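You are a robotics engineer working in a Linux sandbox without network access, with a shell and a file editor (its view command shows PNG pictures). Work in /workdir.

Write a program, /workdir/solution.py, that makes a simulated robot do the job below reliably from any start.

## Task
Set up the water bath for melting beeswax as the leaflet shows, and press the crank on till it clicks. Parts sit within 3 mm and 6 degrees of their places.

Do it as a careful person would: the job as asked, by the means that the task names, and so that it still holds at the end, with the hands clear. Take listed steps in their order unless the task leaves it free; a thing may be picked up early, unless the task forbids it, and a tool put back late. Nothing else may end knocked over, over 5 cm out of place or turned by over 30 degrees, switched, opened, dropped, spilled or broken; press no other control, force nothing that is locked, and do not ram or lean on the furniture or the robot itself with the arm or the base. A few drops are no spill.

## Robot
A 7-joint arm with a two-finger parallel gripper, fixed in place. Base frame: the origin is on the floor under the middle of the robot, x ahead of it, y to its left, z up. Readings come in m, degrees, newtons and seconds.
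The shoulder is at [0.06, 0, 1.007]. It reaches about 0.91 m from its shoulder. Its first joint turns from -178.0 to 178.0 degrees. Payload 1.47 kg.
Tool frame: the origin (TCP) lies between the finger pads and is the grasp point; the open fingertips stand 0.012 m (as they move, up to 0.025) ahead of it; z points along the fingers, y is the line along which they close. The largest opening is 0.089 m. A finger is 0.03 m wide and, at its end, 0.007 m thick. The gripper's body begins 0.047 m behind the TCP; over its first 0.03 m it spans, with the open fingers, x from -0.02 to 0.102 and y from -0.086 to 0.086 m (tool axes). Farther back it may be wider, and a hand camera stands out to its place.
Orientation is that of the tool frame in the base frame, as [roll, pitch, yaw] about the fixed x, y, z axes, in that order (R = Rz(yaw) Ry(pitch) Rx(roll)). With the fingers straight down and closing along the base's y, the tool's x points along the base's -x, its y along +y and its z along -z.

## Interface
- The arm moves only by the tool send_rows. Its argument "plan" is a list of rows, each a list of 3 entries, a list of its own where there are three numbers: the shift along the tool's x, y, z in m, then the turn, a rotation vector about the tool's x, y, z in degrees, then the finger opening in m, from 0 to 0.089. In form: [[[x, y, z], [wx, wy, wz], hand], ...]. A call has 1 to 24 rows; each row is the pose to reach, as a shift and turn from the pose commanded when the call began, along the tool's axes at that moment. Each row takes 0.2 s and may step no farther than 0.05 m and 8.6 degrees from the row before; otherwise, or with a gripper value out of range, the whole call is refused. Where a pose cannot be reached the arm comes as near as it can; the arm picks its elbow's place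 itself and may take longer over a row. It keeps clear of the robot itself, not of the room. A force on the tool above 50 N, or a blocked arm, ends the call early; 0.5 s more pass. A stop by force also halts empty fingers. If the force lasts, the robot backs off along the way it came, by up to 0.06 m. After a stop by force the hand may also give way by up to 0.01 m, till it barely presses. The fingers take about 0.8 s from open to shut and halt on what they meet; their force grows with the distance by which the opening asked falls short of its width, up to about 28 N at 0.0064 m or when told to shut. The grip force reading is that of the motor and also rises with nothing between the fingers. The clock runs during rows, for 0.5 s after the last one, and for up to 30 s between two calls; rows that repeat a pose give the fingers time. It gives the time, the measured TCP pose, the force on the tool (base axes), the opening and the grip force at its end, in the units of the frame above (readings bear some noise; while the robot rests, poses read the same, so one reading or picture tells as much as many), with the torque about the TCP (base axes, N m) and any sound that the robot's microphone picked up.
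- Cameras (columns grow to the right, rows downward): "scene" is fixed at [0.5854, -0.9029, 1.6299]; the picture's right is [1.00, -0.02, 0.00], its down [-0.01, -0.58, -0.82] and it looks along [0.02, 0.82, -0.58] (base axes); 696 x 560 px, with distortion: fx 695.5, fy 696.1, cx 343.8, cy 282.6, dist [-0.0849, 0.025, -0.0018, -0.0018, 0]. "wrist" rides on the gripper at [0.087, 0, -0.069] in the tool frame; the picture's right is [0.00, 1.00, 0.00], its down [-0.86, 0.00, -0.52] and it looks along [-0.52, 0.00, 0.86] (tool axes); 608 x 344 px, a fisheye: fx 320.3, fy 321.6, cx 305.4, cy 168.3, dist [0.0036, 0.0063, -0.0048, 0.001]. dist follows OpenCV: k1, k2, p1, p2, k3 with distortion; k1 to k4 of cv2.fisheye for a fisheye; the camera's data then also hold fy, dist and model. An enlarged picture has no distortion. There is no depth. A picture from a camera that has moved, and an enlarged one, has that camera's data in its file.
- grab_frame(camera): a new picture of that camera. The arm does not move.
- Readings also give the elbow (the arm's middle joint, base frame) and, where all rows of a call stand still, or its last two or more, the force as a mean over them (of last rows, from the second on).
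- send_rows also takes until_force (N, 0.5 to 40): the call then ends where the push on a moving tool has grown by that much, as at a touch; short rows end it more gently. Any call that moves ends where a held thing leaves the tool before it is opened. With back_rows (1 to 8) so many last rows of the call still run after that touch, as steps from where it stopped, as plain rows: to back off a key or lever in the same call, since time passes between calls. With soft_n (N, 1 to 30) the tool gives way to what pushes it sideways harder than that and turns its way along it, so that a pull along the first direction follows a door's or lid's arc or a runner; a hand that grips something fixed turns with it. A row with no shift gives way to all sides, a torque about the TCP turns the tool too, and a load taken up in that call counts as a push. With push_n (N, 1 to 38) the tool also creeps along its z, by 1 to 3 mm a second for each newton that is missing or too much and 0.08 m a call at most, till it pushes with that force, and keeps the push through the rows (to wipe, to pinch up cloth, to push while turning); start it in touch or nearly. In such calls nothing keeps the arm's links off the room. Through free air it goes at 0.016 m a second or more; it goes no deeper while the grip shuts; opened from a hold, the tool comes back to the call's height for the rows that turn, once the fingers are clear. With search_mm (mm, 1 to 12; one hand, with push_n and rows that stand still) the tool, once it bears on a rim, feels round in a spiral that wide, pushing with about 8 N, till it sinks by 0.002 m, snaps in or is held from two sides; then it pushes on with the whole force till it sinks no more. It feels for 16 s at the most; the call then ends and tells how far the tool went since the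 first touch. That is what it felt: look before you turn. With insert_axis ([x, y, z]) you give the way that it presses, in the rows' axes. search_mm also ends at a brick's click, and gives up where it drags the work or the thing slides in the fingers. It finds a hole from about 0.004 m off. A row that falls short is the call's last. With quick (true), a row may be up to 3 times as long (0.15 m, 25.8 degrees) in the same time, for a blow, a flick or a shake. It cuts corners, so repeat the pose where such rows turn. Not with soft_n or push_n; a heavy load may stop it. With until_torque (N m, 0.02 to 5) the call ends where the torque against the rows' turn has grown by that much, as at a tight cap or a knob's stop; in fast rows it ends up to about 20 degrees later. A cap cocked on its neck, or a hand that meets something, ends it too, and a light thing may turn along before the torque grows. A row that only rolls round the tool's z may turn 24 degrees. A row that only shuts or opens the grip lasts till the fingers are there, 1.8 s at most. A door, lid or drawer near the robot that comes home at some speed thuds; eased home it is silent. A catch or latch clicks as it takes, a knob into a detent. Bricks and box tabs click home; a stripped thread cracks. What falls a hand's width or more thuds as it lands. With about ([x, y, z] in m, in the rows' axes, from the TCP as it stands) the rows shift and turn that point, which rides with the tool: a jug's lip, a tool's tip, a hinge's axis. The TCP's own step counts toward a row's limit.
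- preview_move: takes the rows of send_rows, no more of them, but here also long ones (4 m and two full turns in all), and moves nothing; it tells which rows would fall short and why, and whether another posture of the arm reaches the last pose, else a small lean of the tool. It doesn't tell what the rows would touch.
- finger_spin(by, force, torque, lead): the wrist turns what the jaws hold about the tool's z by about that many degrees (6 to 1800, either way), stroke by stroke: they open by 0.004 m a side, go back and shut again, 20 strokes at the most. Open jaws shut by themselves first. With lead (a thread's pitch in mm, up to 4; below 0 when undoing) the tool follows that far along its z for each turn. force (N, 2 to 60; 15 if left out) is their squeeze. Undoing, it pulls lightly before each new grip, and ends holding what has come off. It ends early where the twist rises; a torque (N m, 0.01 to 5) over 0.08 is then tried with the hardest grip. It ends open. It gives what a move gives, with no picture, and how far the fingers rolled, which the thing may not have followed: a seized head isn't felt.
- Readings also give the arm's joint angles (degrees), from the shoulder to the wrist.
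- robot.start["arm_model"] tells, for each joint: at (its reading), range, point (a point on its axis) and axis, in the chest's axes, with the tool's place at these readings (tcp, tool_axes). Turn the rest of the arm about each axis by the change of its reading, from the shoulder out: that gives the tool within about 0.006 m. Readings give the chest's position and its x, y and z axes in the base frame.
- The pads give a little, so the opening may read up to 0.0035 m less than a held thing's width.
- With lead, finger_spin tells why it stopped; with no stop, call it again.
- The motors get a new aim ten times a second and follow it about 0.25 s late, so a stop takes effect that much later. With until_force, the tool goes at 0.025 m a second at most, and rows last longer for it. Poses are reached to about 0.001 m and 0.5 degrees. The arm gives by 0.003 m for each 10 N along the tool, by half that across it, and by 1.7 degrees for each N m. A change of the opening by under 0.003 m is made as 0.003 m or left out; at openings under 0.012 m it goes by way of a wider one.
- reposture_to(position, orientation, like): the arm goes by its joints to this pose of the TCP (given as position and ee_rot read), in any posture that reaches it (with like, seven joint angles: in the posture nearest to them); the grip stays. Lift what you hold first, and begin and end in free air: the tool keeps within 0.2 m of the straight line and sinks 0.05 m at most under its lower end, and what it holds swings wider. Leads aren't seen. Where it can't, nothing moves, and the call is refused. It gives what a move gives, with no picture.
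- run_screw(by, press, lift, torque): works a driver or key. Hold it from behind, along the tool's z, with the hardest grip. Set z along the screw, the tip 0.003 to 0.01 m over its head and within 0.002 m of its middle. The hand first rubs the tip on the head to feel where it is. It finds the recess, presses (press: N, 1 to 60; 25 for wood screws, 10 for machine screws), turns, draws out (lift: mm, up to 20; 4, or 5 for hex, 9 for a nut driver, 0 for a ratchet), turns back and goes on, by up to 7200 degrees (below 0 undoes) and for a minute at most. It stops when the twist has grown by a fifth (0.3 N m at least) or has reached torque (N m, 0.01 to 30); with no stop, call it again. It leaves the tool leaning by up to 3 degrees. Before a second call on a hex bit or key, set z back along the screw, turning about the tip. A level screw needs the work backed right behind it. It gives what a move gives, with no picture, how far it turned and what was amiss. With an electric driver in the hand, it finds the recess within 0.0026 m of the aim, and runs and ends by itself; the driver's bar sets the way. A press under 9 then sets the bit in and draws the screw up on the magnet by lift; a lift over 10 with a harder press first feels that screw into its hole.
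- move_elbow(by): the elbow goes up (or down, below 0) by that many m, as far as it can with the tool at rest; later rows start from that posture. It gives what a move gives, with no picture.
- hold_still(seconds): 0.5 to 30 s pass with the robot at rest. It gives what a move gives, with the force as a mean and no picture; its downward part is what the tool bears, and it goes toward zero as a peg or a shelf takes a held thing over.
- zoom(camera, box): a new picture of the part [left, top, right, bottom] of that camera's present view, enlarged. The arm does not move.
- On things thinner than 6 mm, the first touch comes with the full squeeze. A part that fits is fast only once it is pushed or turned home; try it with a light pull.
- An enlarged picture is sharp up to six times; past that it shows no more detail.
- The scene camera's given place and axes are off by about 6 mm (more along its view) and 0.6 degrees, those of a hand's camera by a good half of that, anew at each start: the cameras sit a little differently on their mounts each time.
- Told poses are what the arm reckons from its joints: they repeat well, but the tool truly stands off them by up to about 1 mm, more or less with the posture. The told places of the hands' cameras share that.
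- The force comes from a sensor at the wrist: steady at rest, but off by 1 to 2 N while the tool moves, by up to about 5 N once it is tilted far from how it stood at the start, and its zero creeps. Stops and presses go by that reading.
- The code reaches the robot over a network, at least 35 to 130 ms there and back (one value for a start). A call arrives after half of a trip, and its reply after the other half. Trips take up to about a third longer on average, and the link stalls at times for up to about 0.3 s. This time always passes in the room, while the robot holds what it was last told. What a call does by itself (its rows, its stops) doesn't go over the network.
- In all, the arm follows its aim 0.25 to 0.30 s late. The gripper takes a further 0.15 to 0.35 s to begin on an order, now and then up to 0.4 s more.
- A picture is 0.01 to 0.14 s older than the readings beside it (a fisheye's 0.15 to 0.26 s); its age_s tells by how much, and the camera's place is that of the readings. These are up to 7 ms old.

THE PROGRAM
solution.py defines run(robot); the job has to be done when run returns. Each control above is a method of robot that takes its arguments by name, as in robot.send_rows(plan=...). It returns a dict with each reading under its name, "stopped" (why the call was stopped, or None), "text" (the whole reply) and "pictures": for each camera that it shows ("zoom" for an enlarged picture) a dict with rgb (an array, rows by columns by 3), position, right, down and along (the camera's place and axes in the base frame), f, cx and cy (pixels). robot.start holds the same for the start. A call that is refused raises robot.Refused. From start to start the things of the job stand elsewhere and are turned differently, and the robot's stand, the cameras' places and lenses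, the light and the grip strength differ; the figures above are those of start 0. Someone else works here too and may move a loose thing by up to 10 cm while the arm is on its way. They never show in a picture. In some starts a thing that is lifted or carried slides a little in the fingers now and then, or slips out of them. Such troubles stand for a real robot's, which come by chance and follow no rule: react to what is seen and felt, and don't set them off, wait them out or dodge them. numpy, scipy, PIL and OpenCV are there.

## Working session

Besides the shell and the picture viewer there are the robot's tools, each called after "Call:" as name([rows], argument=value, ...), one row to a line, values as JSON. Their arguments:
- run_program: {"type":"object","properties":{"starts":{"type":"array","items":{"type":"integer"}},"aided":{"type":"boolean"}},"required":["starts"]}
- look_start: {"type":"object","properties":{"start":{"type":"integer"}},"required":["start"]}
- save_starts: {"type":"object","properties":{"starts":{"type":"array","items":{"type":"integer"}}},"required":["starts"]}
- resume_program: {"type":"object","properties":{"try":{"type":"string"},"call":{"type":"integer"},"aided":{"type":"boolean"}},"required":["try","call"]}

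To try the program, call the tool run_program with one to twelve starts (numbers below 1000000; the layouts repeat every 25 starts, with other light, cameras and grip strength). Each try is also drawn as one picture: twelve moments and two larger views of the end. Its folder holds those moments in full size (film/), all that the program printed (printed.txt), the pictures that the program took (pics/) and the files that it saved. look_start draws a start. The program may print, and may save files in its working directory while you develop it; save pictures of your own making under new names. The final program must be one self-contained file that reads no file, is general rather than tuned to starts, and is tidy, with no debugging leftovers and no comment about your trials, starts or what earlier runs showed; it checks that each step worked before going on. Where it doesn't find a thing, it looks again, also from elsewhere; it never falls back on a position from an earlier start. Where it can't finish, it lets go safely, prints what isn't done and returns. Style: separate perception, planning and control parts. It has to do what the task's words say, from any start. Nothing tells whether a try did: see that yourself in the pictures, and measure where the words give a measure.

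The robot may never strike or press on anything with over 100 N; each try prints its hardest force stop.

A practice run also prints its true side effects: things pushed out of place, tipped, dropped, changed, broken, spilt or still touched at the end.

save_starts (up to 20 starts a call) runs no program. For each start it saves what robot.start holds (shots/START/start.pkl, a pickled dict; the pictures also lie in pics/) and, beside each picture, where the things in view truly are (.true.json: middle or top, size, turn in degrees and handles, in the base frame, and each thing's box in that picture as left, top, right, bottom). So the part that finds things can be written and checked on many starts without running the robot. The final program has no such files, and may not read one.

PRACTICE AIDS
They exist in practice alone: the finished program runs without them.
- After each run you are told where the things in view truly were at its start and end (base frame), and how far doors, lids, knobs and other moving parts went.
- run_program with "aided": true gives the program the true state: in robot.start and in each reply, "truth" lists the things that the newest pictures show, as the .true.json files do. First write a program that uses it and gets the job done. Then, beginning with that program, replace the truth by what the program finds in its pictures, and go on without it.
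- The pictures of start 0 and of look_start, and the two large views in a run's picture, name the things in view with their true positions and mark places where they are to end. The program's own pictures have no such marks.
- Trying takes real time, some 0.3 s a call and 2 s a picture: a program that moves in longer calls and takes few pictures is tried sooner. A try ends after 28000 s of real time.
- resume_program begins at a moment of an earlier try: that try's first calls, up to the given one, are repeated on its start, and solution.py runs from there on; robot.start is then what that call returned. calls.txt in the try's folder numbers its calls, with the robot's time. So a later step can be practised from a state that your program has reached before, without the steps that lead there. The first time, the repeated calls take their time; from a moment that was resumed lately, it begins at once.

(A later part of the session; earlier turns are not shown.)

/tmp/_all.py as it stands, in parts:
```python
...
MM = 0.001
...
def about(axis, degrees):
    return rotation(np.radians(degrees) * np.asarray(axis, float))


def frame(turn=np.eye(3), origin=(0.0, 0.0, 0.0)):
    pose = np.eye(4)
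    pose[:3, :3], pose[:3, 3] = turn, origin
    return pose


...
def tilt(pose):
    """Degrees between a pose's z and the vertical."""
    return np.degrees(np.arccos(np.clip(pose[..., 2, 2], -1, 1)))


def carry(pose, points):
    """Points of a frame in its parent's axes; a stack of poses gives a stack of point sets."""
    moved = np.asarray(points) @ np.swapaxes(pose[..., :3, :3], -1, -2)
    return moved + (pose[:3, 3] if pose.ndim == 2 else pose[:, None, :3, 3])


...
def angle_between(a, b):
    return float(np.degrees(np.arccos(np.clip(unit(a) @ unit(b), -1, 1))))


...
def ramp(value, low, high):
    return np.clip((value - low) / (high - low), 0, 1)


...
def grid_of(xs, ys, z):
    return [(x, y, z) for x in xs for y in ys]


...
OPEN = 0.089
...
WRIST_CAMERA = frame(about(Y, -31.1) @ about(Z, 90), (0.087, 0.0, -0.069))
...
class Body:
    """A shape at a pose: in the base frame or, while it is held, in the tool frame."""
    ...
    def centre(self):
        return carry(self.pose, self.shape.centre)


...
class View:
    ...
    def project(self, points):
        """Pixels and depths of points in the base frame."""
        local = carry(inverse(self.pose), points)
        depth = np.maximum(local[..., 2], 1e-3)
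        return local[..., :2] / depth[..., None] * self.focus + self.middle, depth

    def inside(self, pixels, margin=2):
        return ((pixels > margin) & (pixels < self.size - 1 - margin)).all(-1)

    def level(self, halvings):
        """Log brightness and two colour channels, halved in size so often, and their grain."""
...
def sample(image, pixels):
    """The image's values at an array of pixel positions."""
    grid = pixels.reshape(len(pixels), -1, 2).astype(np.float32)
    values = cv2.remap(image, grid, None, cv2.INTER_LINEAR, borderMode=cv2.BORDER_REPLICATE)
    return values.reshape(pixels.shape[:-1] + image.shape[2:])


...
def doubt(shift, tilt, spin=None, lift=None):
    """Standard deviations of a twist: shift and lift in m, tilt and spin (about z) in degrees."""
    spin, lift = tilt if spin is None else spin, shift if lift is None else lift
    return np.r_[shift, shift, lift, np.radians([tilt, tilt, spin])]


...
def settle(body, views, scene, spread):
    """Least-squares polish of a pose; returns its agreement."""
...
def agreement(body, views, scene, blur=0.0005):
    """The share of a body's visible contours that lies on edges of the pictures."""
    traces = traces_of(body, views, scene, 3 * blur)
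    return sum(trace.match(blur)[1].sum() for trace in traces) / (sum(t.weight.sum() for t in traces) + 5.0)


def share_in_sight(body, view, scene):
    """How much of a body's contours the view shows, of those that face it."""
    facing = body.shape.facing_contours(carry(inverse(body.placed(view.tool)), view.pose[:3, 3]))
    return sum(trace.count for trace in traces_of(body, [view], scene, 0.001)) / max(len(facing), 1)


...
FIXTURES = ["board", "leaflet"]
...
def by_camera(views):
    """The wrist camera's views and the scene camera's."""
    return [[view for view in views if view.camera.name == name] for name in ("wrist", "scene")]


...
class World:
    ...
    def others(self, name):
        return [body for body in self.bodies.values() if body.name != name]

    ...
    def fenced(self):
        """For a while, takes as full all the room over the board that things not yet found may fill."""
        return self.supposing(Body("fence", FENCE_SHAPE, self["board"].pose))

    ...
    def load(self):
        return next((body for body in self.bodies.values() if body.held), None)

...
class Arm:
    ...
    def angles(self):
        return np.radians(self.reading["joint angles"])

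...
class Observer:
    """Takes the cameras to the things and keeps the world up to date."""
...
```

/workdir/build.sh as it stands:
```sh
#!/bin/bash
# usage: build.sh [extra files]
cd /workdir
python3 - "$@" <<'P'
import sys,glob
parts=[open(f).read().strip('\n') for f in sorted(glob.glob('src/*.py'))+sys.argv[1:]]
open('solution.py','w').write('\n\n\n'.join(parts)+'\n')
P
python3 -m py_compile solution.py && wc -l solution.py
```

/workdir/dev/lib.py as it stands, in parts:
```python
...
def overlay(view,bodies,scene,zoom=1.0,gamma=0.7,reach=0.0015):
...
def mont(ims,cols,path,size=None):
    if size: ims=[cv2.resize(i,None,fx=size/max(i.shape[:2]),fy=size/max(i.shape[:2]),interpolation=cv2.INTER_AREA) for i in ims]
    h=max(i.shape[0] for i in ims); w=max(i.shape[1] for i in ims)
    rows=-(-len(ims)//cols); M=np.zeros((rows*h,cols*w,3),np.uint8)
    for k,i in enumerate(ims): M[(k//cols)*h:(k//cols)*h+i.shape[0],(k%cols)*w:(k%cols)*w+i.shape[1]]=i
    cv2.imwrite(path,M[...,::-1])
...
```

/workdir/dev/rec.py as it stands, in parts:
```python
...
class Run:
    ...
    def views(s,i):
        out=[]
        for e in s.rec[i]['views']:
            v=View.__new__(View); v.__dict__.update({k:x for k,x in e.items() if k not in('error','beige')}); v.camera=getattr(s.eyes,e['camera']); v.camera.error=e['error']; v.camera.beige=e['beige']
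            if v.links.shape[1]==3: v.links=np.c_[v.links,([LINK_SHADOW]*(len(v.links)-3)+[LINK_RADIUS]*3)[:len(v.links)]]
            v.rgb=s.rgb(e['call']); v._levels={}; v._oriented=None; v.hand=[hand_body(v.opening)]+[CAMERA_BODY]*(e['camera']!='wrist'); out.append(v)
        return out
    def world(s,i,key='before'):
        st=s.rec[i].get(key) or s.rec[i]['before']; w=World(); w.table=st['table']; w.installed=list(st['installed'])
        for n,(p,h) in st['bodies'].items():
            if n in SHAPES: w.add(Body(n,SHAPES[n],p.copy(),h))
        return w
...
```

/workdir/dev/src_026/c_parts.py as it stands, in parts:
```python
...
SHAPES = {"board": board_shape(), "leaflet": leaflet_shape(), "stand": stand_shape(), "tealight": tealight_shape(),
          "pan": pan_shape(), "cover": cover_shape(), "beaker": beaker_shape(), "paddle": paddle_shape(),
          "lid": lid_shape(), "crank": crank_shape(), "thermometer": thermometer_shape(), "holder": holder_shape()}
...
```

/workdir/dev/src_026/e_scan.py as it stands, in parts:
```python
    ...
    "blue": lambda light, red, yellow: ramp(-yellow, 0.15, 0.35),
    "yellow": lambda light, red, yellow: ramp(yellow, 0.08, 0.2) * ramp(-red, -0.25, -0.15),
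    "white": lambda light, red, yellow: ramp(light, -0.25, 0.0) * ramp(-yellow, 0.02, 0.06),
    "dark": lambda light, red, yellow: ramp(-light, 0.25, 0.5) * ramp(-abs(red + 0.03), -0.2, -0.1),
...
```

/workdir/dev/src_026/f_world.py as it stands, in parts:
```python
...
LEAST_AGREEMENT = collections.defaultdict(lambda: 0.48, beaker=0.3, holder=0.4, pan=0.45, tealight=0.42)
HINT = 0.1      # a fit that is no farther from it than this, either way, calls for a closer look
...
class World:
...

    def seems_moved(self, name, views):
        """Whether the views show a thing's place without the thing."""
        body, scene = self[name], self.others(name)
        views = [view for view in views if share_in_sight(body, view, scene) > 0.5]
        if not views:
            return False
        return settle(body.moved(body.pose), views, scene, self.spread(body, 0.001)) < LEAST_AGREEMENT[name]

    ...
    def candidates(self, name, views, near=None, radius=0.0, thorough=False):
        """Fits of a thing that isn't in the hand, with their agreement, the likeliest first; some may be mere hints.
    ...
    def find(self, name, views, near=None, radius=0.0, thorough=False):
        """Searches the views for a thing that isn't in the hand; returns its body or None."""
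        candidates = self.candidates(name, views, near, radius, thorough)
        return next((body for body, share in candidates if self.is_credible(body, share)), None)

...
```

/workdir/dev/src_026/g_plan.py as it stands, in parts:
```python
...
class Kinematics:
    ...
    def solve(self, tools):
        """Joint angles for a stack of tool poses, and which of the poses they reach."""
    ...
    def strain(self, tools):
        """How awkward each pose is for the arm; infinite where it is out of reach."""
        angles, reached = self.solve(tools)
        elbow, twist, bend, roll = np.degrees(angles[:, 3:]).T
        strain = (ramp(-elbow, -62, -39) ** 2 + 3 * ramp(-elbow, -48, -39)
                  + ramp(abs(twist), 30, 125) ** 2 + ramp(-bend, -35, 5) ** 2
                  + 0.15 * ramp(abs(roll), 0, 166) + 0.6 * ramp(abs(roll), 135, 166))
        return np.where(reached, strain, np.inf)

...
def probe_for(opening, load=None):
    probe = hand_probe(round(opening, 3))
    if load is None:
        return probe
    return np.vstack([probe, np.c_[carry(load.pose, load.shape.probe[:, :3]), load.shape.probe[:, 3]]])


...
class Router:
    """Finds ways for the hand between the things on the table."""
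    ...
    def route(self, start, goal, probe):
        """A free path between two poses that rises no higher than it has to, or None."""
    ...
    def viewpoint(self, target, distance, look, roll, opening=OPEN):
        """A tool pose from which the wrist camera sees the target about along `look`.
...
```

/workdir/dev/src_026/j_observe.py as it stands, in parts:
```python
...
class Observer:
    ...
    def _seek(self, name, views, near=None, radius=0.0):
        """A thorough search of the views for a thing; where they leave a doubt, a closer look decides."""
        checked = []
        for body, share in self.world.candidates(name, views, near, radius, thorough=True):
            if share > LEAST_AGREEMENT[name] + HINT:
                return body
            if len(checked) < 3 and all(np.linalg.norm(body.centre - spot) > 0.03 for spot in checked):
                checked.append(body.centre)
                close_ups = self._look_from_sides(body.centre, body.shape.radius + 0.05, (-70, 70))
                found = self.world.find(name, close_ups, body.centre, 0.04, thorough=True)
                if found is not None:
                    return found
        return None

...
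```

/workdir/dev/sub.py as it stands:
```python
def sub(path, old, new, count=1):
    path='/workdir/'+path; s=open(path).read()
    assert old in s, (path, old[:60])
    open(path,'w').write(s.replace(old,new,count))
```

View /workdir/pics/a.png

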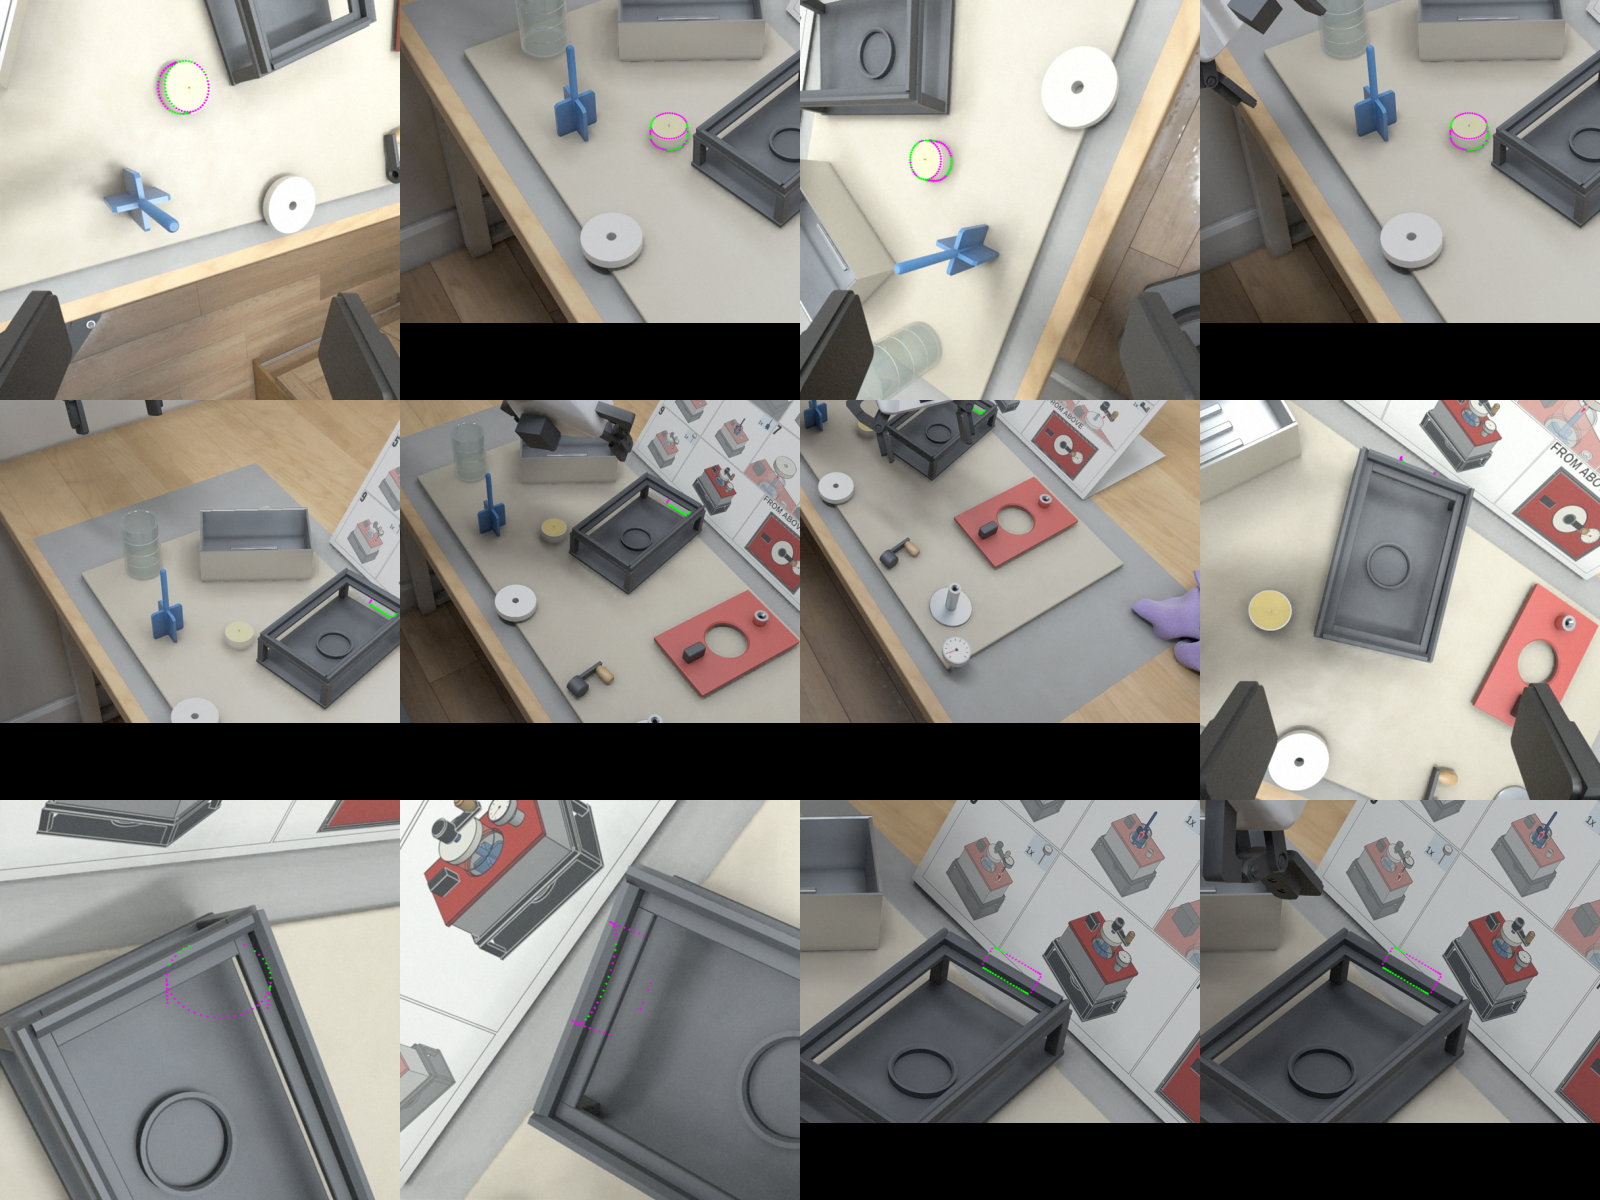

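```bash
cd /workdir && grep -n "spots\|facing" src/b_shape.py src/c_parts.py | cut -c1-200; sed -n '/def tealight/,/^def /p' src/c_parts.py; cat > dev/t29.py <<'P'
import sys
ARGS=sys.argv[1:]
exec(open('/workdir/dev/rec.py').read().split("if __name__")[0])
rows=[]
for f in sorted(sum([glob.glob(f'/workdir/runs/{a}*/rec.pkl') for a in ARGS],[])):
    d=f.split('/')[-2]; R=Run(d)
    for i,r in enumerate(R.rec):
        if r['kind']!='find' or not r['ok']: continue
        n=r['name']; nxt=next((q['before']['bodies'][n] for q in R.rec[i+1:i+3] if n in q['before']['bodies']),None)
        if nxt is None: continue
        w=R.world(i); vs=R.views(i); b=Body(n,SHAPES[n],nxt[0].copy()); o=w.others(n); wr,sc=by_camera(vs)
        s=settle(b,vs,o,doubt(0.001,0.5))
        rows.append((n,d,i,s,agreement(b,wr,o),agreement(b,sc,o),sum(share_in_sight(b,v,o) for v in wr),tilt(b.pose)))
pickle.dump(rows,open('/tmp/rows_%s.pkl'%ARGS[0],'wb'))
P
(python3 dev/t29.py 026 & python3 dev/t29.py 025 024; wait); python3 - <<'P'
import pickle,numpy as np
rows=pickle.load(open('/tmp/rows_026.pkl','rb'))+pickle.load(open('/tmp/rows_025.pkl','rb'))
for n in sorted({r[0] for r in rows}):
    rr=sorted([r for r in rows if r[0]==n],key=lambda r:r[4])
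    print(n,len(rr),'median wrist %.2f'%np.median([r[4] for r in rr]))
    for r in rr[:11 if n=='tealight' else 3]: print('   ',r[1],r[2],'all %.2f wrist %.2f scene %.2f sight %.1f tilt %.0f'%r[3:])
P
```

```text
src/b_shape.py:116:    """What a thing fills (solids), the edges that it shows and some spots of known colour.
src/b_shape.py:118:    facing tells, for colours that show on one side only, which way that side looks."""
src/b_shape.py:120:    def __init__(self, solids, edges=(), flanks=(), spots=None, facing=None, clear=False):
src/b_shape.py:121:        self.solids, self.facing, self.clear = solids, facing or {}, clear
src/b_shape.py:124:        self.spots = {colour: np.array(points, float) * MM for colour, points in (spots or {}).items()}
src/b_shape.py:143:    def facing_contours(self, eye):
src/c_parts.py:28:    return Shape(solids, edges, spots={"dark": grid_of((-60, -30, 30, 60), (-25, 25), 6)})
src/c_parts.py:34:                 facing={"yellow": Z, "plain": -Z})
src/c_parts.py:42:    return Shape([walls, trivet], edges, spots={"plain": grid_of((-50, 0, 50), (-25, 25), 50)})
src/c_parts.py:58:    spots = {"red": grid_of((-65, -25, 25, 65), (-40, 40), 11), "dark": grid_of((-57, -65, -49), (0,), 26)}
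src/c_parts.py:59:    return Shape(solids, edges, spots=spots)
def tealight_shape():
    return Shape([turned([(19, 0), (19, 16)])], [circle(18.25, 16), circle(19, 0.5, 0.5)],
                 [flank([(19, 1), (19, 15)], 0.7)], {"yellow": ring_of(10, 16), "plain": ring_of(10, 0)},
                 facing={"yellow": Z, "plain": -Z})


def pan_shape():
beaker 29 median wrist 0.44
    025_start119 8 all 0.36 wrist 0.38 scene 0.33 sight 2.8 tilt 0
    025_start122 8 all 0.41 wrist 0.38 scene 0.44 sight 2.0 tilt 0
    026_start134 8 all 0.39 wrist 0.38 scene 0.39 sight 3.2 tilt 0
cover 29 median wrist 0.73
    026_start130 1 all 0.66 wrist 0.61 scene 0.72 sight 2.4 tilt 1
    025_start121 1 all 0.69 wrist 0.64 scene 0.77 sight 2.5 tilt 0
    025_start117 1 all 0.68 wrist 0.67 scene 0.69 sight 2.5 tilt 0
crank 33 median wrist 0.74
    025_start121 6 all 0.65 wrist 0.46 scene 0.74 sight 1.1 tilt 92
    025_start117 6 all 0.72 wrist 0.67 scene 0.76 sight 2.3 tilt 93
    025_start123 6 all 0.73 wrist 0.68 scene 0.81 sight 2.9 tilt 90
holder 28 median wrist 0.69
    026_start126 7 all 0.73 wrist 0.63 scene 0.82 sight 2.1 tilt 0
    025_start121 7 all 0.71 wrist 0.63 scene 0.80 sight 1.9 tilt 0
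    025_start117 7 all 0.73 wrist 0.65 scene 0.79 sight 2.1 tilt 0
lid 29 median wrist 0.82
    025_start123 3 all 0.71 wrist 0.32 scene 0.87 sight 1.4 tilt 0
    025_start115 3 all 0.62 wrist 0.44 scene 0.72 sight 1.6 tilt 1
    026_start126 3 all 0.58 wrist 0.57 scene 0.57 sight 1.9 tilt 0
paddle 30 median wrist 0.81
    024_start71 5 all 0.76 wrist 0.69 scene 0.81 sight 1.9 tilt 0
    025_start114 5 all 0.79 wrist 0.71 scene 0.84 sight 1.7 tilt 0
    026_start139 5 all 0.81 wrist 0.72 scene 0.87 sight 1.7 tilt 0
pan 34 median wrist 0.70
    025_start123 4 all 0.63 wrist 0.59 scene 0.69 sight 3.4 tilt 1
    025_start114 23 all 0.67 wrist 0.59 scene 0.74 sight 2.0 tilt 0
    026_start134 4 all 0.60 wrist 0.63 scene 0.54 sight 3.5 tilt 1
stand 28 median wrist 0.66
    026_start149 0 all 0.53 wrist 0.49 scene 0.57 sight 2.3 tilt 1
    026_start139 0 all 0.50 wrist 0.53 scene 0.47 sight 1.9 tilt 1
    025_start115 0 all 0.57 wrist 0.57 scene 0.57 sight 2.0 tilt 0
tealight 47 median wrist 0.48
    026_start149 17 all 0.71 wrist 0.09 scene 0.74 sight 0.3 tilt 133
    026_start149 41 all 0.52 wrist 0.19 scene 0.69 sight 2.0 tilt 134
    026_start149 29 all 0.51 wrist 0.19 scene 0.67 sight 2.0 tilt 134
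    026_start149 26 all 0.51 wrist 0.21 scene 0.65 sight 2.0 tilt 134
    026_start149 38 all 0.53 wrist 0.22 scene 0.66 sight 2.0 tilt 134
    026_start149 28 all 0.53 wrist 0.22 scene 0.68 sight 2.0 tilt 134
    026_start149 32 all 0.52 wrist 0.23 scene 0.65 sight 2.0 tilt 134
    026_start149 35 all 0.48 wrist 0.23 scene 0.63 sight 2.0 tilt 134
    026_start149 19 all 0.54 wrist 0.23 scene 0.68 sight 2.0 tilt 134
    026_start149 20 all 0.55 wrist 0.24 scene 0.68 sight 2.0 tilt 134
    026_start149 31 all 0.53 wrist 0.25 scene 0.65 sight 2.0 tilt 134
thermometer 37 median wrist 0.64
    026_start142 9 all 0.60 wrist 0.51 scene 0.66 sight 1.5 tilt 90
    026_start149 11 all 0.52 wrist 0.52 scene 0.51 sight 3.0 tilt 2
    025_start121 9 all 0.60 wrist 0.55 scene 0.65 sight 2.8 tilt 90
```

```bash
cd /workdir && python3 - <<'P'
import pickle,numpy as np
rows=pickle.load(open('/tmp/rows_026.pkl','rb'))+pickle.load(open('/tmp/rows_025.pkl','rb'))
rr=sorted([r for r in rows if r[0]=='tealight' and r[7]<100],key=lambda r:r[4])
print([(r[1][9:],r[2],'%.2f/%.2f/%.2f'%r[3:6]) for r in rr])
exec(open('/workdir/dev/rec.py').read().split("if __name__")[0])
ims=[]
for d,i in [('026_start149',16),('026_start149',43),('026_start132',2)]+[(r[1],r[2]) for r in rr[:3]]:
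    R=Run(d); w=R.world(i); vs=R.views(i); b=[q['before']['bodies']['tealight'] for q in R.rec[(44 if i==16 else i+1):] if 'tealight' in q['before']['bodies']][0]
    b=Body('tealight',SHAPES['tealight'],b[0].copy()); o=w.others('tealight'); settle(b,vs,o,doubt(0.001,0.5)); k=0
    for v in vs:
        if share_in_sight(b,v,o)>0.8 and k<4:
            k+=1
            p,dp=v.project(b.centre[None]); r=int(0.03*v.focus/dp[0]); x,y=p[0].astype(int)
            cr=lambda im,z:cv2.resize(np.pad(im,((r*z,r*z),(r*z,r*z),(0,0)))[y*z:(y+2*r)*z,x*z:(x+2*r)*z],(200,200),interpolation=cv2.INTER_AREA)
            ims+=[cr(v.rgb,1),cr(overlay(v,[b],o,2.0,1.0),2)]
            s=carry(b.pose,b.shape.spots['yellow']); ch=sample(v.level(1)[0],v.project(s)[0][None]/2)[0].mean(0)-v.camera.beige if v.camera.beige is not None else 0
            print(d,i,v.camera.name,np.round(ch,2),end=' | ')
    print(); ims+=[np.zeros((200,200,3),np.uint8)]*(8-2*k)
mont(ims,8,'/workdir/pics/a.png')
P
```

```text
[('149', 2, '0.50/0.31/0.66'), ('126', 2, '0.48/0.41/0.54'), ('125', 13, '0.49/0.43/0.53'), ('139', 2, '0.53/0.45/0.58'), ('123', 2, '0.58/0.45/0.69'), ('117', 2, '0.57/0.46/0.67'), ('127', 2, '0.61/0.48/0.71'), ('149', 43, '0.58/0.50/0.62'), ('134', 2, '0.58/0.50/0.66'), ('71', 2, '0.55/0.50/0.61'), ('113', 2, '0.61/0.51/0.71'), ('132', 4, '0.63/0.52/0.73'), ('124', 2, '0.61/0.52/0.68'), ('130', 2, '0.52/0.53/0.50'), ('106', 2, '0.61/0.53/0.68'), ('122', 2, '0.61/0.53/0.70'), ('115', 2, '0.60/0.54/0.64'), ('41', 2, '0.61/0.55/0.67'), ('142', 2, '0.62/0.55/0.70'), ('66', 2, '0.60/0.55/0.64'), ('114', 2, '0.61/0.55/0.64'), ('128', 2, '0.57/0.56/0.57'), ('118', 2, '0.63/0.57/0.67'), ('46', 2, '0.62/0.57/0.69'), ('119', 2, '0.61/0.58/0.63'), ('125', 2, '0.60/0.58/0.61'), ('129', 2, '0.64/0.59/0.67'),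 ('133', 2, '0.57/0.60/0.47'), ('120', 2, '0.62/0.61/0.62'), ('121', 2, '0.60/0.62/0.52')]

026_start149 43 wrist [0.16 0.04 0.22] | 026_start149 43 scene [0.22 0.05 0.29] | 026_start149 43 scene [0.14 0.06 0.3 ] | 
026_start132 2 wrist [-0.07  0.06  0.29] | 026_start132 2 wrist [0.2  0.01 0.18] | 026_start132 2 scene [0.24 0.06 0.3 ] | 026_start132 2 scene [-0.05  0.06  0.25] | 

026_start126 2 wrist [0.11 0.01 0.21] | 026_start126 2 wrist [ 0.2  -0.03  0.1 ] | 026_start126 2 scene [0.19 0.07 0.31] | 026_start126 2 scene [0.09 0.07 0.32] | 
026_start125 13 wrist [ 0.25 -0.01  0.14] | 026_start125 13 scene [ 0.28 -0.    0.21] | 026_start125 13 wrist [-0.04  0.07  0.3 ] | 026_start125 13 scene [-0.01  0.06  0.29] | 
```

View /workdir/pics/a.png

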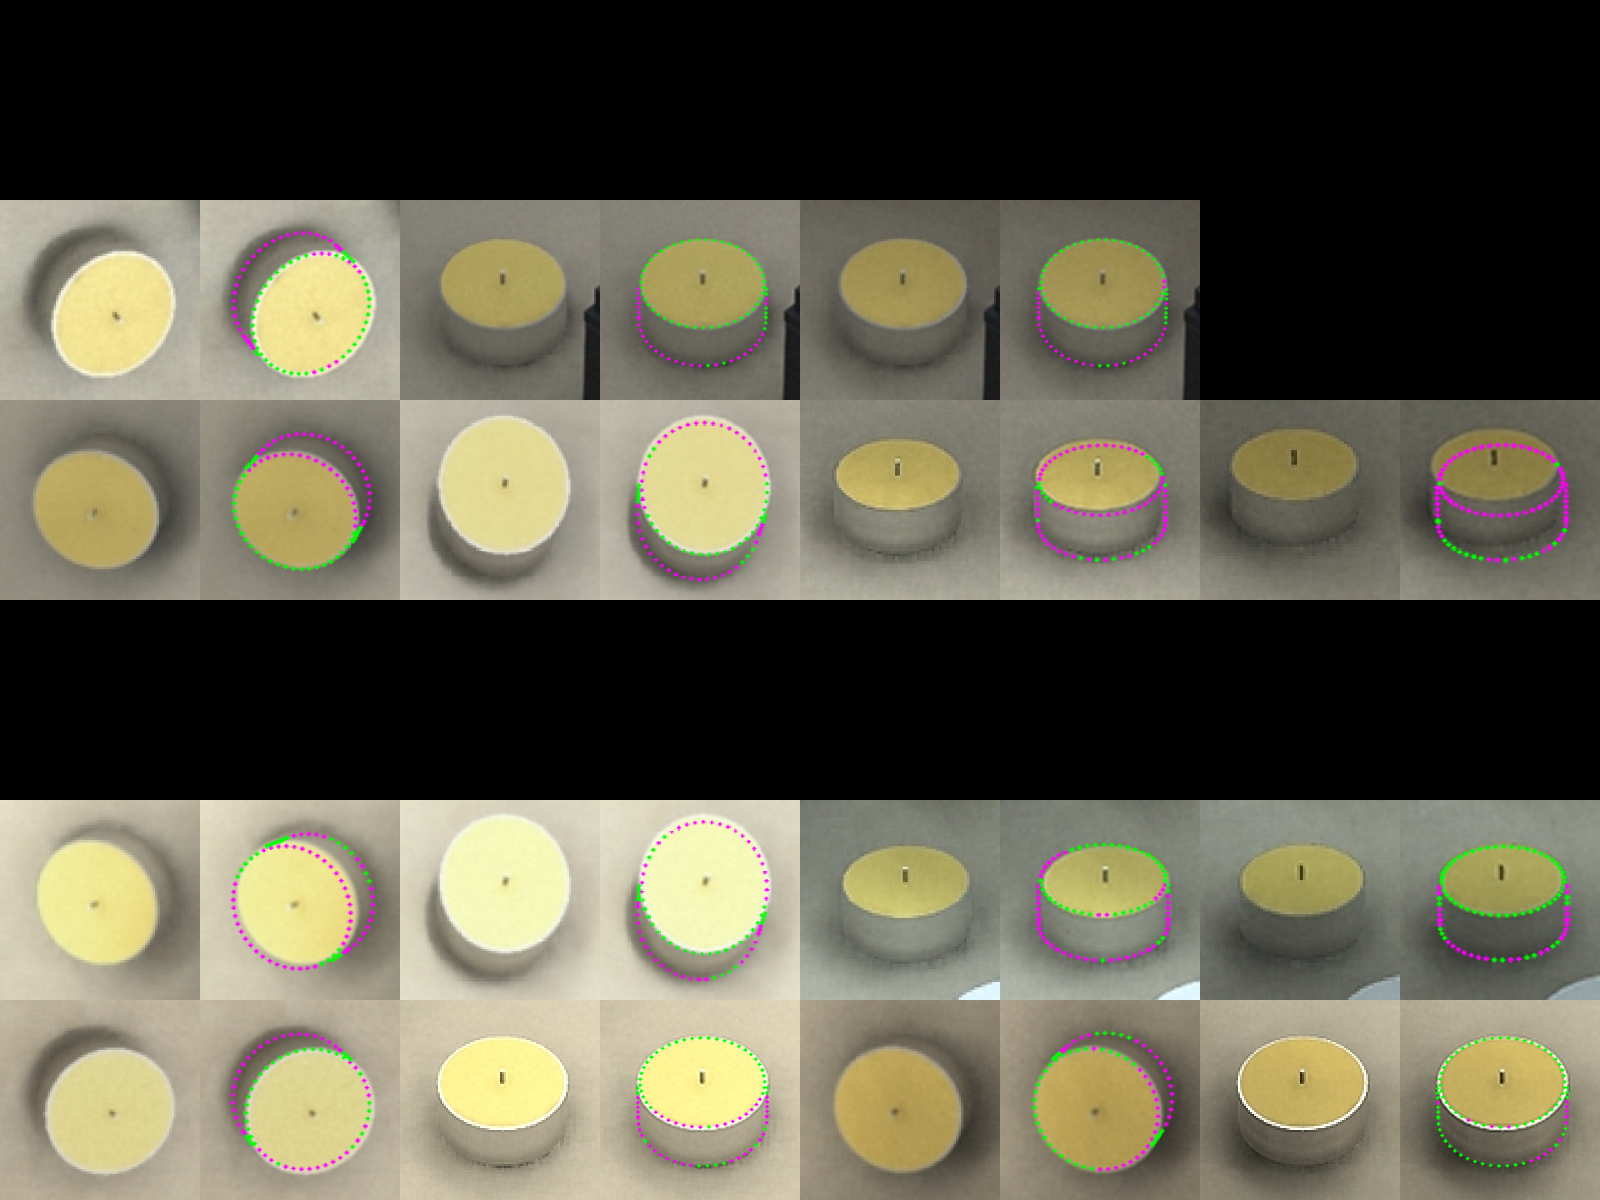

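```bash
cd /workdir && python3 - <<'P'
exec(open('/workdir/dev/rec.py').read().split("if __name__")[0])
R=Run('026_start149')
for i,j in ((16,44),(17,44),(2,12),(13,12)):
    b=R.world(j)['tealight']
    if R.rec[i]['kind']!='find': continue
    for v in R.views(i):
        s=carry(b.pose,b.shape.spots['yellow']); p=v.project(s)[0]
        if v.inside(p).all(): print(i,v.camera.name,np.round(sample(v.level(1)[0],p[None]/2)[0].mean(0)-v.camera.beige,2),sample(v.rgb,p[None])[0].mean(0).round(),end=' | ')
    print()
v=R.views(16)[0]; print(v.camera.beige)
w=R.world(16); spots=carry(w['board'].pose, np.array(grid_of(range(-300, 301, 20), range(-140, 141, 20), 10)) * MM)
for v in R.views(16):
    p=v.project(spots)[0]; c=sample(v.level(1)[0],p[None]/2)[0][v.inside(p)]-v.camera.beige; print(v.camera.name,np.percentile(c[:,2],[10,50,90,97]).round(3))
P
```

```text
16 wrist [ 0.33 -0.02  0.01] [254. 254. 226.] | 16 scene [ 0.41 -0.02  0.08] [186. 187. 151.] | 16 wrist [ 0.3  -0.02  0.06] [254. 254. 208.] | 16 scene [ 0.41 -0.02  0.08] [186. 187. 150.] | 
17 wrist [-0.1   0.07  0.29] [194. 174. 100.] | 17 wrist [0.17 0.02 0.23] [245. 235. 150.] | 17 wrist [ 0.27 -0.02  0.08] [249. 249. 198.] | 17 wrist [ 0.29 -0.02  0.07] [253. 254. 202.] | 17 scene [ 0.41 -0.02  0.09] [186. 186. 147.] | 17 scene [-0.03  0.07  0.29] [133. 119.  67.] | 17 scene [-0.58 -0.03 -0.03] [55. 54. 49.] | 
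2 wrist [-0.05  0.07  0.3 ] [207. 185. 104.] | 2 wrist [ 0.29 -0.02  0.08] [254. 254. 201.] | 2 scene [ 0.37 -0.02  0.13] [185. 185. 135.] | 2 scene [-0.02  0.07  0.29] [135. 121.  68.] | 2 scene [-0.26  0.03  0.15] [98. 90. 58.] | 
[5.2693 0.0157 0.0664]
wrist [-0.066 -0.008  0.004  0.009]
scene [-0.113 -0.006  0.01   0.014]
wrist [-0.11  -0.002  0.016  0.02 ]
scene [-0.114 -0.006  0.009  0.012]
```

```bash
cd /workdir && cat > dev/t30.py <<'P'
import sys
ARGS=sys.argv[1:]
exec(open('/workdir/dev/rec.py').read().split("if __name__")[0])
for f in sorted(sum([glob.glob(f'/workdir/runs/{a}*/rec.pkl') for a in ARGS],[])):
    d=f.split('/')[-2]; R=Run(d); w=R.world(0); w.bodies={n:w[n] for n in FIXTURES}; ro=Router(R.kin,w); B=w['board'].pose; prev=None; out=[]; dev=[]
    with w.fenced():
        for x,y,slant,roll in Observer.STATIONS+Observer.OTHER_STATIONS:
            look=B[:3,:3]@(*slant,-1); t=ro.viewpoint(carry(B,(x,y,0.02)),0.34,look,roll)
            if t is None: out.append('none'); continue
            q=np.degrees(R.kin.solve(t[None])[0][0]); s='%d'%q[1]; dev.append(angle_between(look,(t@WRIST_CAMERA@frame(about(X,8)))[:3,2]))
            if prev is not None:
                p=ro.route(prev,t,probe_for(OPEN))
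                s+='/none' if p is None else '/%d'%np.degrees(R.kin.solve(p)[0][:,1].min())
            prev=t; out.append(s)
    print(d[9:],' '.join(out),'dev %.0f max %.0f'%(np.mean(dev),max(dev)),flush=True)
P
python3 dev/t30.py 026_start130 026_start128 026_start132 026_start149 026_start139 025_start113
python3 - <<'P'
exec(open('dev/sub.py').read())
sub('src/g_plan.py','''        elbow, twist, bend, roll = np.degrees(angles[:, 3:]).T
        strain = (ramp(-elbow, -62, -39) ** 2 + 3 * ramp(-elbow, -48, -39)
''','''        _, pitch, _, elbow, twist, bend, roll = np.degrees(angles).T
        strain = (3 * ramp(-pitch, 10, 40) + ramp(-elbow, -62, -39) ** 2 + 3 * ramp(-elbow, -48, -39)
''')
P
python3 dev/t30.py 026_start130 026_start128 026_start132 026_start149 026_start139 025_start113
```

```text
113 5 30/5 4/4 -8/-8 -9/-24 -10/-17 39/-10 20/20 18/16 -32/-32 -8/-34 -14/-18 25/-14 -26/-26 dev 4 max 5
128 4 34/4 -4/-4 -7/-7 -21/-32 -17/-27 40/-17 21/21 6/6 -34/-34 -11/-39 -23/-29 24/-23 -38/-38 dev 4 max 5
130 2 23/2 -12/-12 -16/-17 -26/-39 -36/-44 39/-36 10/10 2/2 -57/-57 -31/-60 -42/-48 19/-42 -66/-66 dev 4 max 5
132 2 23/2 -12/-12 -16/-17 -26/-39 -36/-44 39/-36 10/10 2/2 -57/-57 -31/-60 -42/-48 19/-42 -65/-65 dev 4 max 5
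139 21 40/21 7/7 4/3 -18/-22 -17/-24 41/-17 30/30 21/21 -23/-23 -9/-27 -22/-25 40/-22 -44/-44 dev 5 max 14
149 21 40/21 8/8 4/3 -18/-22 -17/-24 41/-17 31/30 21/21 -23/-23 -9/-26 -22/-25 40/-22 -43/-43 dev 5 max 14
113 5 30/5 4/4 -8/-8 -9/-9 -10/-10 39/-10 20/20 18/16 -10/-10 -8/-10 -9/-9 25/-11 -11/-14 dev 5 max 11
128 4 34/4 -4/-4 -7/-7 -10/-10 -10/-10 40/-10 21/21 6/6 -9/-9 5/-9 -11/-11 24/-11 -10/-10 dev 6 max 12
130 2 23/2 -12/-12 -8/-12 -8/-8 -13/-13 39/-13 10/10 2/2 -8/-8 -2/-8 -12/-12 19/-12 -10/-10 dev 6 max 21
132 2 23/2 -12/-12 -8/-12 -8/-8 -13/-13 39/-13 10/10 2/2 -8/-8 -2/-8 -12/-12 19/-12 -10/-10 dev 6 max 21
139 21 40/21 7/7 4/3 -8/-8 -9/-9 41/-9 30/30 21/21 -12/-12 -9/-12 -9/-9 40/-9 -7/-9 dev 7 max 19
149 21 40/21 8/8 4/3 -8/-8 -8/-8 41/-8 31/30 21/21 -12/-12 -9/-12 -9/-9 40/-9 -7/-9 dev 7 max 19
```

```bash
cd /workdir && python3 - <<'P'
exec(open('dev/sub.py').read())
sub('src/e_scan.py','''    "yellow": lambda light, red, yellow: ramp(yellow, 0.08, 0.2) * ramp(-red, -0.25, -0.15),
''','''    "yellow": lambda light, red, yellow: ramp(yellow + 0.35 * light.clip(0, 0.5), 0.08, 0.2) * ramp(-red, -0.25, -0.15),
''')
sub('src/f_world.py','''    def seems_moved(self''','''    def margin(self, body, views):
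        """By how much the views agree with a body better than they have to."""
        return agreement(body, views, self.others(body.name)) - LEAST_AGREEMENT[body.name]

    def seems_moved(self''')
sub('src/j_observe.py','''        """A thorough search of the views for a thing; where they leave a doubt, a closer look decides."""
        checked = []
        for body, share in self.world.candidates(name, views, near, radius, thorough=True):
            if share > LEAST_AGREEMENT[name] + HINT:
                return body
''','''        """A thorough search of the views for a thing; where they leave a doubt, a closer look decides.

        From the scene camera's one direction a wrong pose may fit well, so the wrist camera has to bear it out."""
        world, checked = self.world, []
        for body, share in world.candidates(name, views, near, radius, thorough=True):
            if share > LEAST_AGREEMENT[name] + HINT and world.margin(body, by_camera(views)[0]) > 0:
                return body
''')
sub('src/j_observe.py','''                found = self.world.find(name, close_ups, body.centre, 0.04, thorough=True)
                if found is not None:
''','''                found = world.find(name, close_ups, body.centre, 0.04, thorough=True)
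                if found is not None and world.margin(found, by_camera(close_ups)[0]) > -HINT:
''')
P
awk 'length>120' src/*.py; python3 dev/t26.py 026_start149:16,17,43 026_start132:2 & python3 dev/t26.py 026_start149:2 026_start126:2 026_start125:13 025_start123:2 026_start139:2; wait;  awk '/== swing/{p=1} p' runs/026_start149/log.txt | grep -v "lag\|rest" | cut -c1-190 | head -30
```

```text
026_start149 2 tealight {} [([402.0, -318.0, 753.0], 2, np.float64(0.49))] 2s
026_start126 2 tealight {} [([563.0, 153.0, 759.0], 2, np.float64(0.46))] 2s
026_start149 16 tealight {'thorough': True} [([481.0, -315.0, 759.0], 2, np.float64(0.53)), ([481.0, -315.0, 759.0], 2, np.float64(0.53))] 6s
026_start125 13 tealight {'thorough': True} [([505.0, 158.0, 757.0], 2, np.float64(0.61)), ([505.0, 158.0, 757.0], 2, np.float64(0.61)), ([505.0, 158.0, 757.0], 5, np.float64(0.58)), ([505.0, 158.0, 763.0], 14, np.float64(0.47))] 8s
025_start123 2 tealight {'thorough': False} [([439.0, 209.0, 759.0], 1, np.float64(0.59))] 2s
026_start139 2 tealight {} [([405.0, -340.0, 758.0], 3, np.float64(0.53))] 1s
026_start149 17 tealight {'thorough': True} [([481.0, -315.0, 759.0], 3, np.float64(0.53)), ([481.0, -315.0, 759.0], 3, np.float64(0.53)), ([481.0, -314.0, 762.0], 12, np.float64(0.48))] 19s
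026_start149 43 tealight {'thorough': True} [([482.0, -313.0, 758.0], 2, np.float64(0.65))] 0s
026_start132 2 tealight {} [] 1s
== swing_crank_aside crank done at call 621; misfit [1.3, 0.3] true paddle [] off axis [0.9, -1.4]
[115] seems moved thermometer
  #626 send t926 n16  [390.7, -644.1, 955.7] F [0.7, -0.7, 0.0] w 88.9 q [-22, 43, -49, 84, 16, 35, -21] 
  #627 move t927 n0 {'by': 0.3} [390.3, -644.6, 955.1] F [0.7, -0.4, -0.1] w 88.9 q [-45, 34, -17, 84, -18, 36, 0] out of reach, approached as far as the arm can: row 1
  #631 send t932 n11  [267.4, -689.2, 955.4] F [-0.5, 0.3, -1.6] w 88.9 q [-75, 31, -1, 86, 31, 36, -2] 
[116] find(seek) thermometer 4 ([352.9, -747.3, 755.2], 62.6) 1.1s
[117] plan thermometer direct=True lean 27/52 w35 cost 4.1 grip [20.4, -0.0, 70.3] 2.7s
  #635 send t940 n12  [369.3, -702.8, 832.7] F [0.3, -0.6, -0.2] w 47.2 q [-42, 58, -34, 68, 25, 35, 92] 
  #636 move t941 n0 {'by': 0.3} [369.4, -702.7, 832.5] F [0.0, -0.4, -0.2] w 47.2 q [-54, 54, -15, 69, 0, 33, 105] out of reach, approached as far as the arm can: row 1
[118] track thermometer True d[0.0, 0.1, 0.0] r[-0.1, 0.4, -0.2] agree [0.88, 0.78]  0.2s
  #640 send t944 n2  [369.4, -709.9, 819.3] F [0.0, -0.3, -0.4] w 47.2 q [-54, 57, -15, 65, 0, 34, 105] 
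  #641 send t946 n7 {'until_force': 3.5} [369.4, -720.1, 798.2] F [0.3, -0.3, -0.2] w 47.2 q [-55, 61, -15, 61, 0, 34, 105] 
  #642 send t948 n7 {'until_force': 3.5} [369.7, -725.5, 787.8] F [0.0, -0.4, -0.2] w 47.2 q [-56, 64, -15, 58, 1, 34, 105] 
  #643 send t950 n2  [369.7, -725.5, 788.1] F [-0.1, -0.4, 0.0] w 34.7 q [-56, 64, -15, 58, 1, 34, 105] 
  #644 send t951 n5  [369.6, -725.8, 812.6] F [0.0, -0.2, -0.5] w 34.7 q [-56, 61, -15, 58, 1, 36, 104] 
[119] track thermometer(held) True d[0.9, 0.1, -1.0] r[0.2, 0.7, -0.2] agree [0.84, 0.7]  0.2s
  #648 send t957 n15  [512.1, -421.8, 964.1] F [-0.5, 0.4, -2.5] w 34.7 q [-75, 41, 23, 73, 37, 82, 68] 
  #649 move t958 n0 {'by': 0.3} [512.0, -421.9, 963.9] F [-0.5, 0.6, -2.4] w 34.7 q [-75, 41, 23, 73, 37, 82, 68] out of reach, approached as far as the arm can: row 1
[120] track thermometer(held) True d[-0.6, 0.1, 0.0] r[-0.3, -0.6, 0.4] agree [0.6, 0.0]  0.1s
[121] track cover True d[-0.5, -0.5, 0.1] r[-0.0, -0.1, -0.0] agree [0.68, 0.86]  0.2s
[122] match thermometer d[0.2, 0.1, 0.3] r[-0.1, -0.2, 0.1] [0.71, 0.0] stand d[-0.0, 0.1, 0.1] r[0.0, 0.0, -0.0] [0.53, 0.7] cover d[-0.2, 0.0, 0.0] r[0.0, 0.0, -0.0] [0.68, 0.88] paddle d[
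  #653 send t961 n1 {'until_force': 3.5} [510.5, -421.5, 954.3] F [-0.2, 0.7, -2.4] w 34.3 q [-76, 41, 25, 75, 34, 80, 68] 
  #654 send t963 n5 {'until_force': 3.5} [511.0, -421.4, 943.7] F [-0.2, 0.6, -2.3] w 34.3 q [-76, 42, 24, 75, 35, 79, 67] 
  #655 send t965 n9 {'until_force': 3.5} [511.5, -421.3, 934.3] F [0.0, 0.5, -2.3] w 34.3 q [-76, 42, 24, 76, 35, 78, 66] 
  #656 send t968 n12 {'until_force': 3.5} [511.4, -421.5, 896.0] F [-0.5, 0.6, -2.6] w 34.3 q [-75, 45, 23, 77, 35, 75, 63] 
  #657 send t970 n10 {'until_force': 3.5} [511.4, -421.9, 894.4] F [-0.8, 0.4, -1.4] w 34.3 q [-75, 45, 23, 77, 35, 75, 63] stopped in row 7: TOUCH
lowered to 0.6
  #658 send t972 n2  [511.4, -421.9, 894.4] F [-0.5, 0.5, -2.0] w 43.3 q [-75, 45, 23, 77, 35, 75, 63] 
  #659 send t974 n8  [483.6, -449.9, 924.3] F [-0.3, 0.4, -2.1] w 43.3 q [-77, 46, 22, 71, 34, 82, 65] 
[123] track thermometer True d[1.5, 1.7, -0.5] r[0.5, -1.0, -0.0] agree [0.87, 0.0]  0.1s
```

```bash
cd /workdir && cat > dev/t31.py <<'P'
import sys
ARGS=sys.argv[1:]
exec(open('/workdir/dev/rec.py').read().split("if __name__")[0])
for f in sorted(sum([glob.glob(f'/workdir/runs/{a}*/rec.pkl') for a in ARGS],[])):
    d=f.split('/')[-2]; R=Run(d); i=[i for i,r in enumerate(R.rec) if r['kind']=='find' and r['name']=='tealight'][0]
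    c=R.world(i).candidates('tealight',R.views(i)); j=[i for i,r in enumerate(R.rec) if r['kind']=='plan'][0]; t=R.world(j)['tealight'].centre
    print(d[9:],[(int(np.linalg.norm(b.centre-t)*1000),float(round(s,2))) for b,s in c],end='; ',flush=True)
P
(python3 dev/t31.py 026 > /tmp/o1 & python3 dev/t31.py 025 024 > /tmp/o2; wait); cat /tmp/o1 /tmp/o2; ./build.sh dev/logger.py
```

```text
125 [(1, 0.6)]; 126 [(1, 0.46)]; 127 [(0, 0.61)]; 128 [(0, 0.57)]; 129 [(0, 0.64)]; 130 [(1, 0.52)]; 132 []; 133 [(2, 0.57)]; 134 [(0, 0.58)]; 139 [(1, 0.53)]; 142 [(0, 0.62)]; 149 [(5, 0.49)]; 41 [(1, 0.61)]; 46 [(2, 0.62)]; 66 [(0, 0.6)]; 71 [(0, 0.55)]; 106 [(0, 0.61)]; 113 [(0, 0.62)]; 114 [(0, 0.61)]; 115 [(0, 0.6)]; 117 [(1, 0.57)]; 118 [(0, 0.63)]; 119 [(1, 0.62)]; 120 [(0, 0.62)]; 121 [(0, 0.6)]; 122 [(1, 0.61)]; 123 [(0, 0.59)]; 124 [(0, 0.62)]; 2739 solution.py
```

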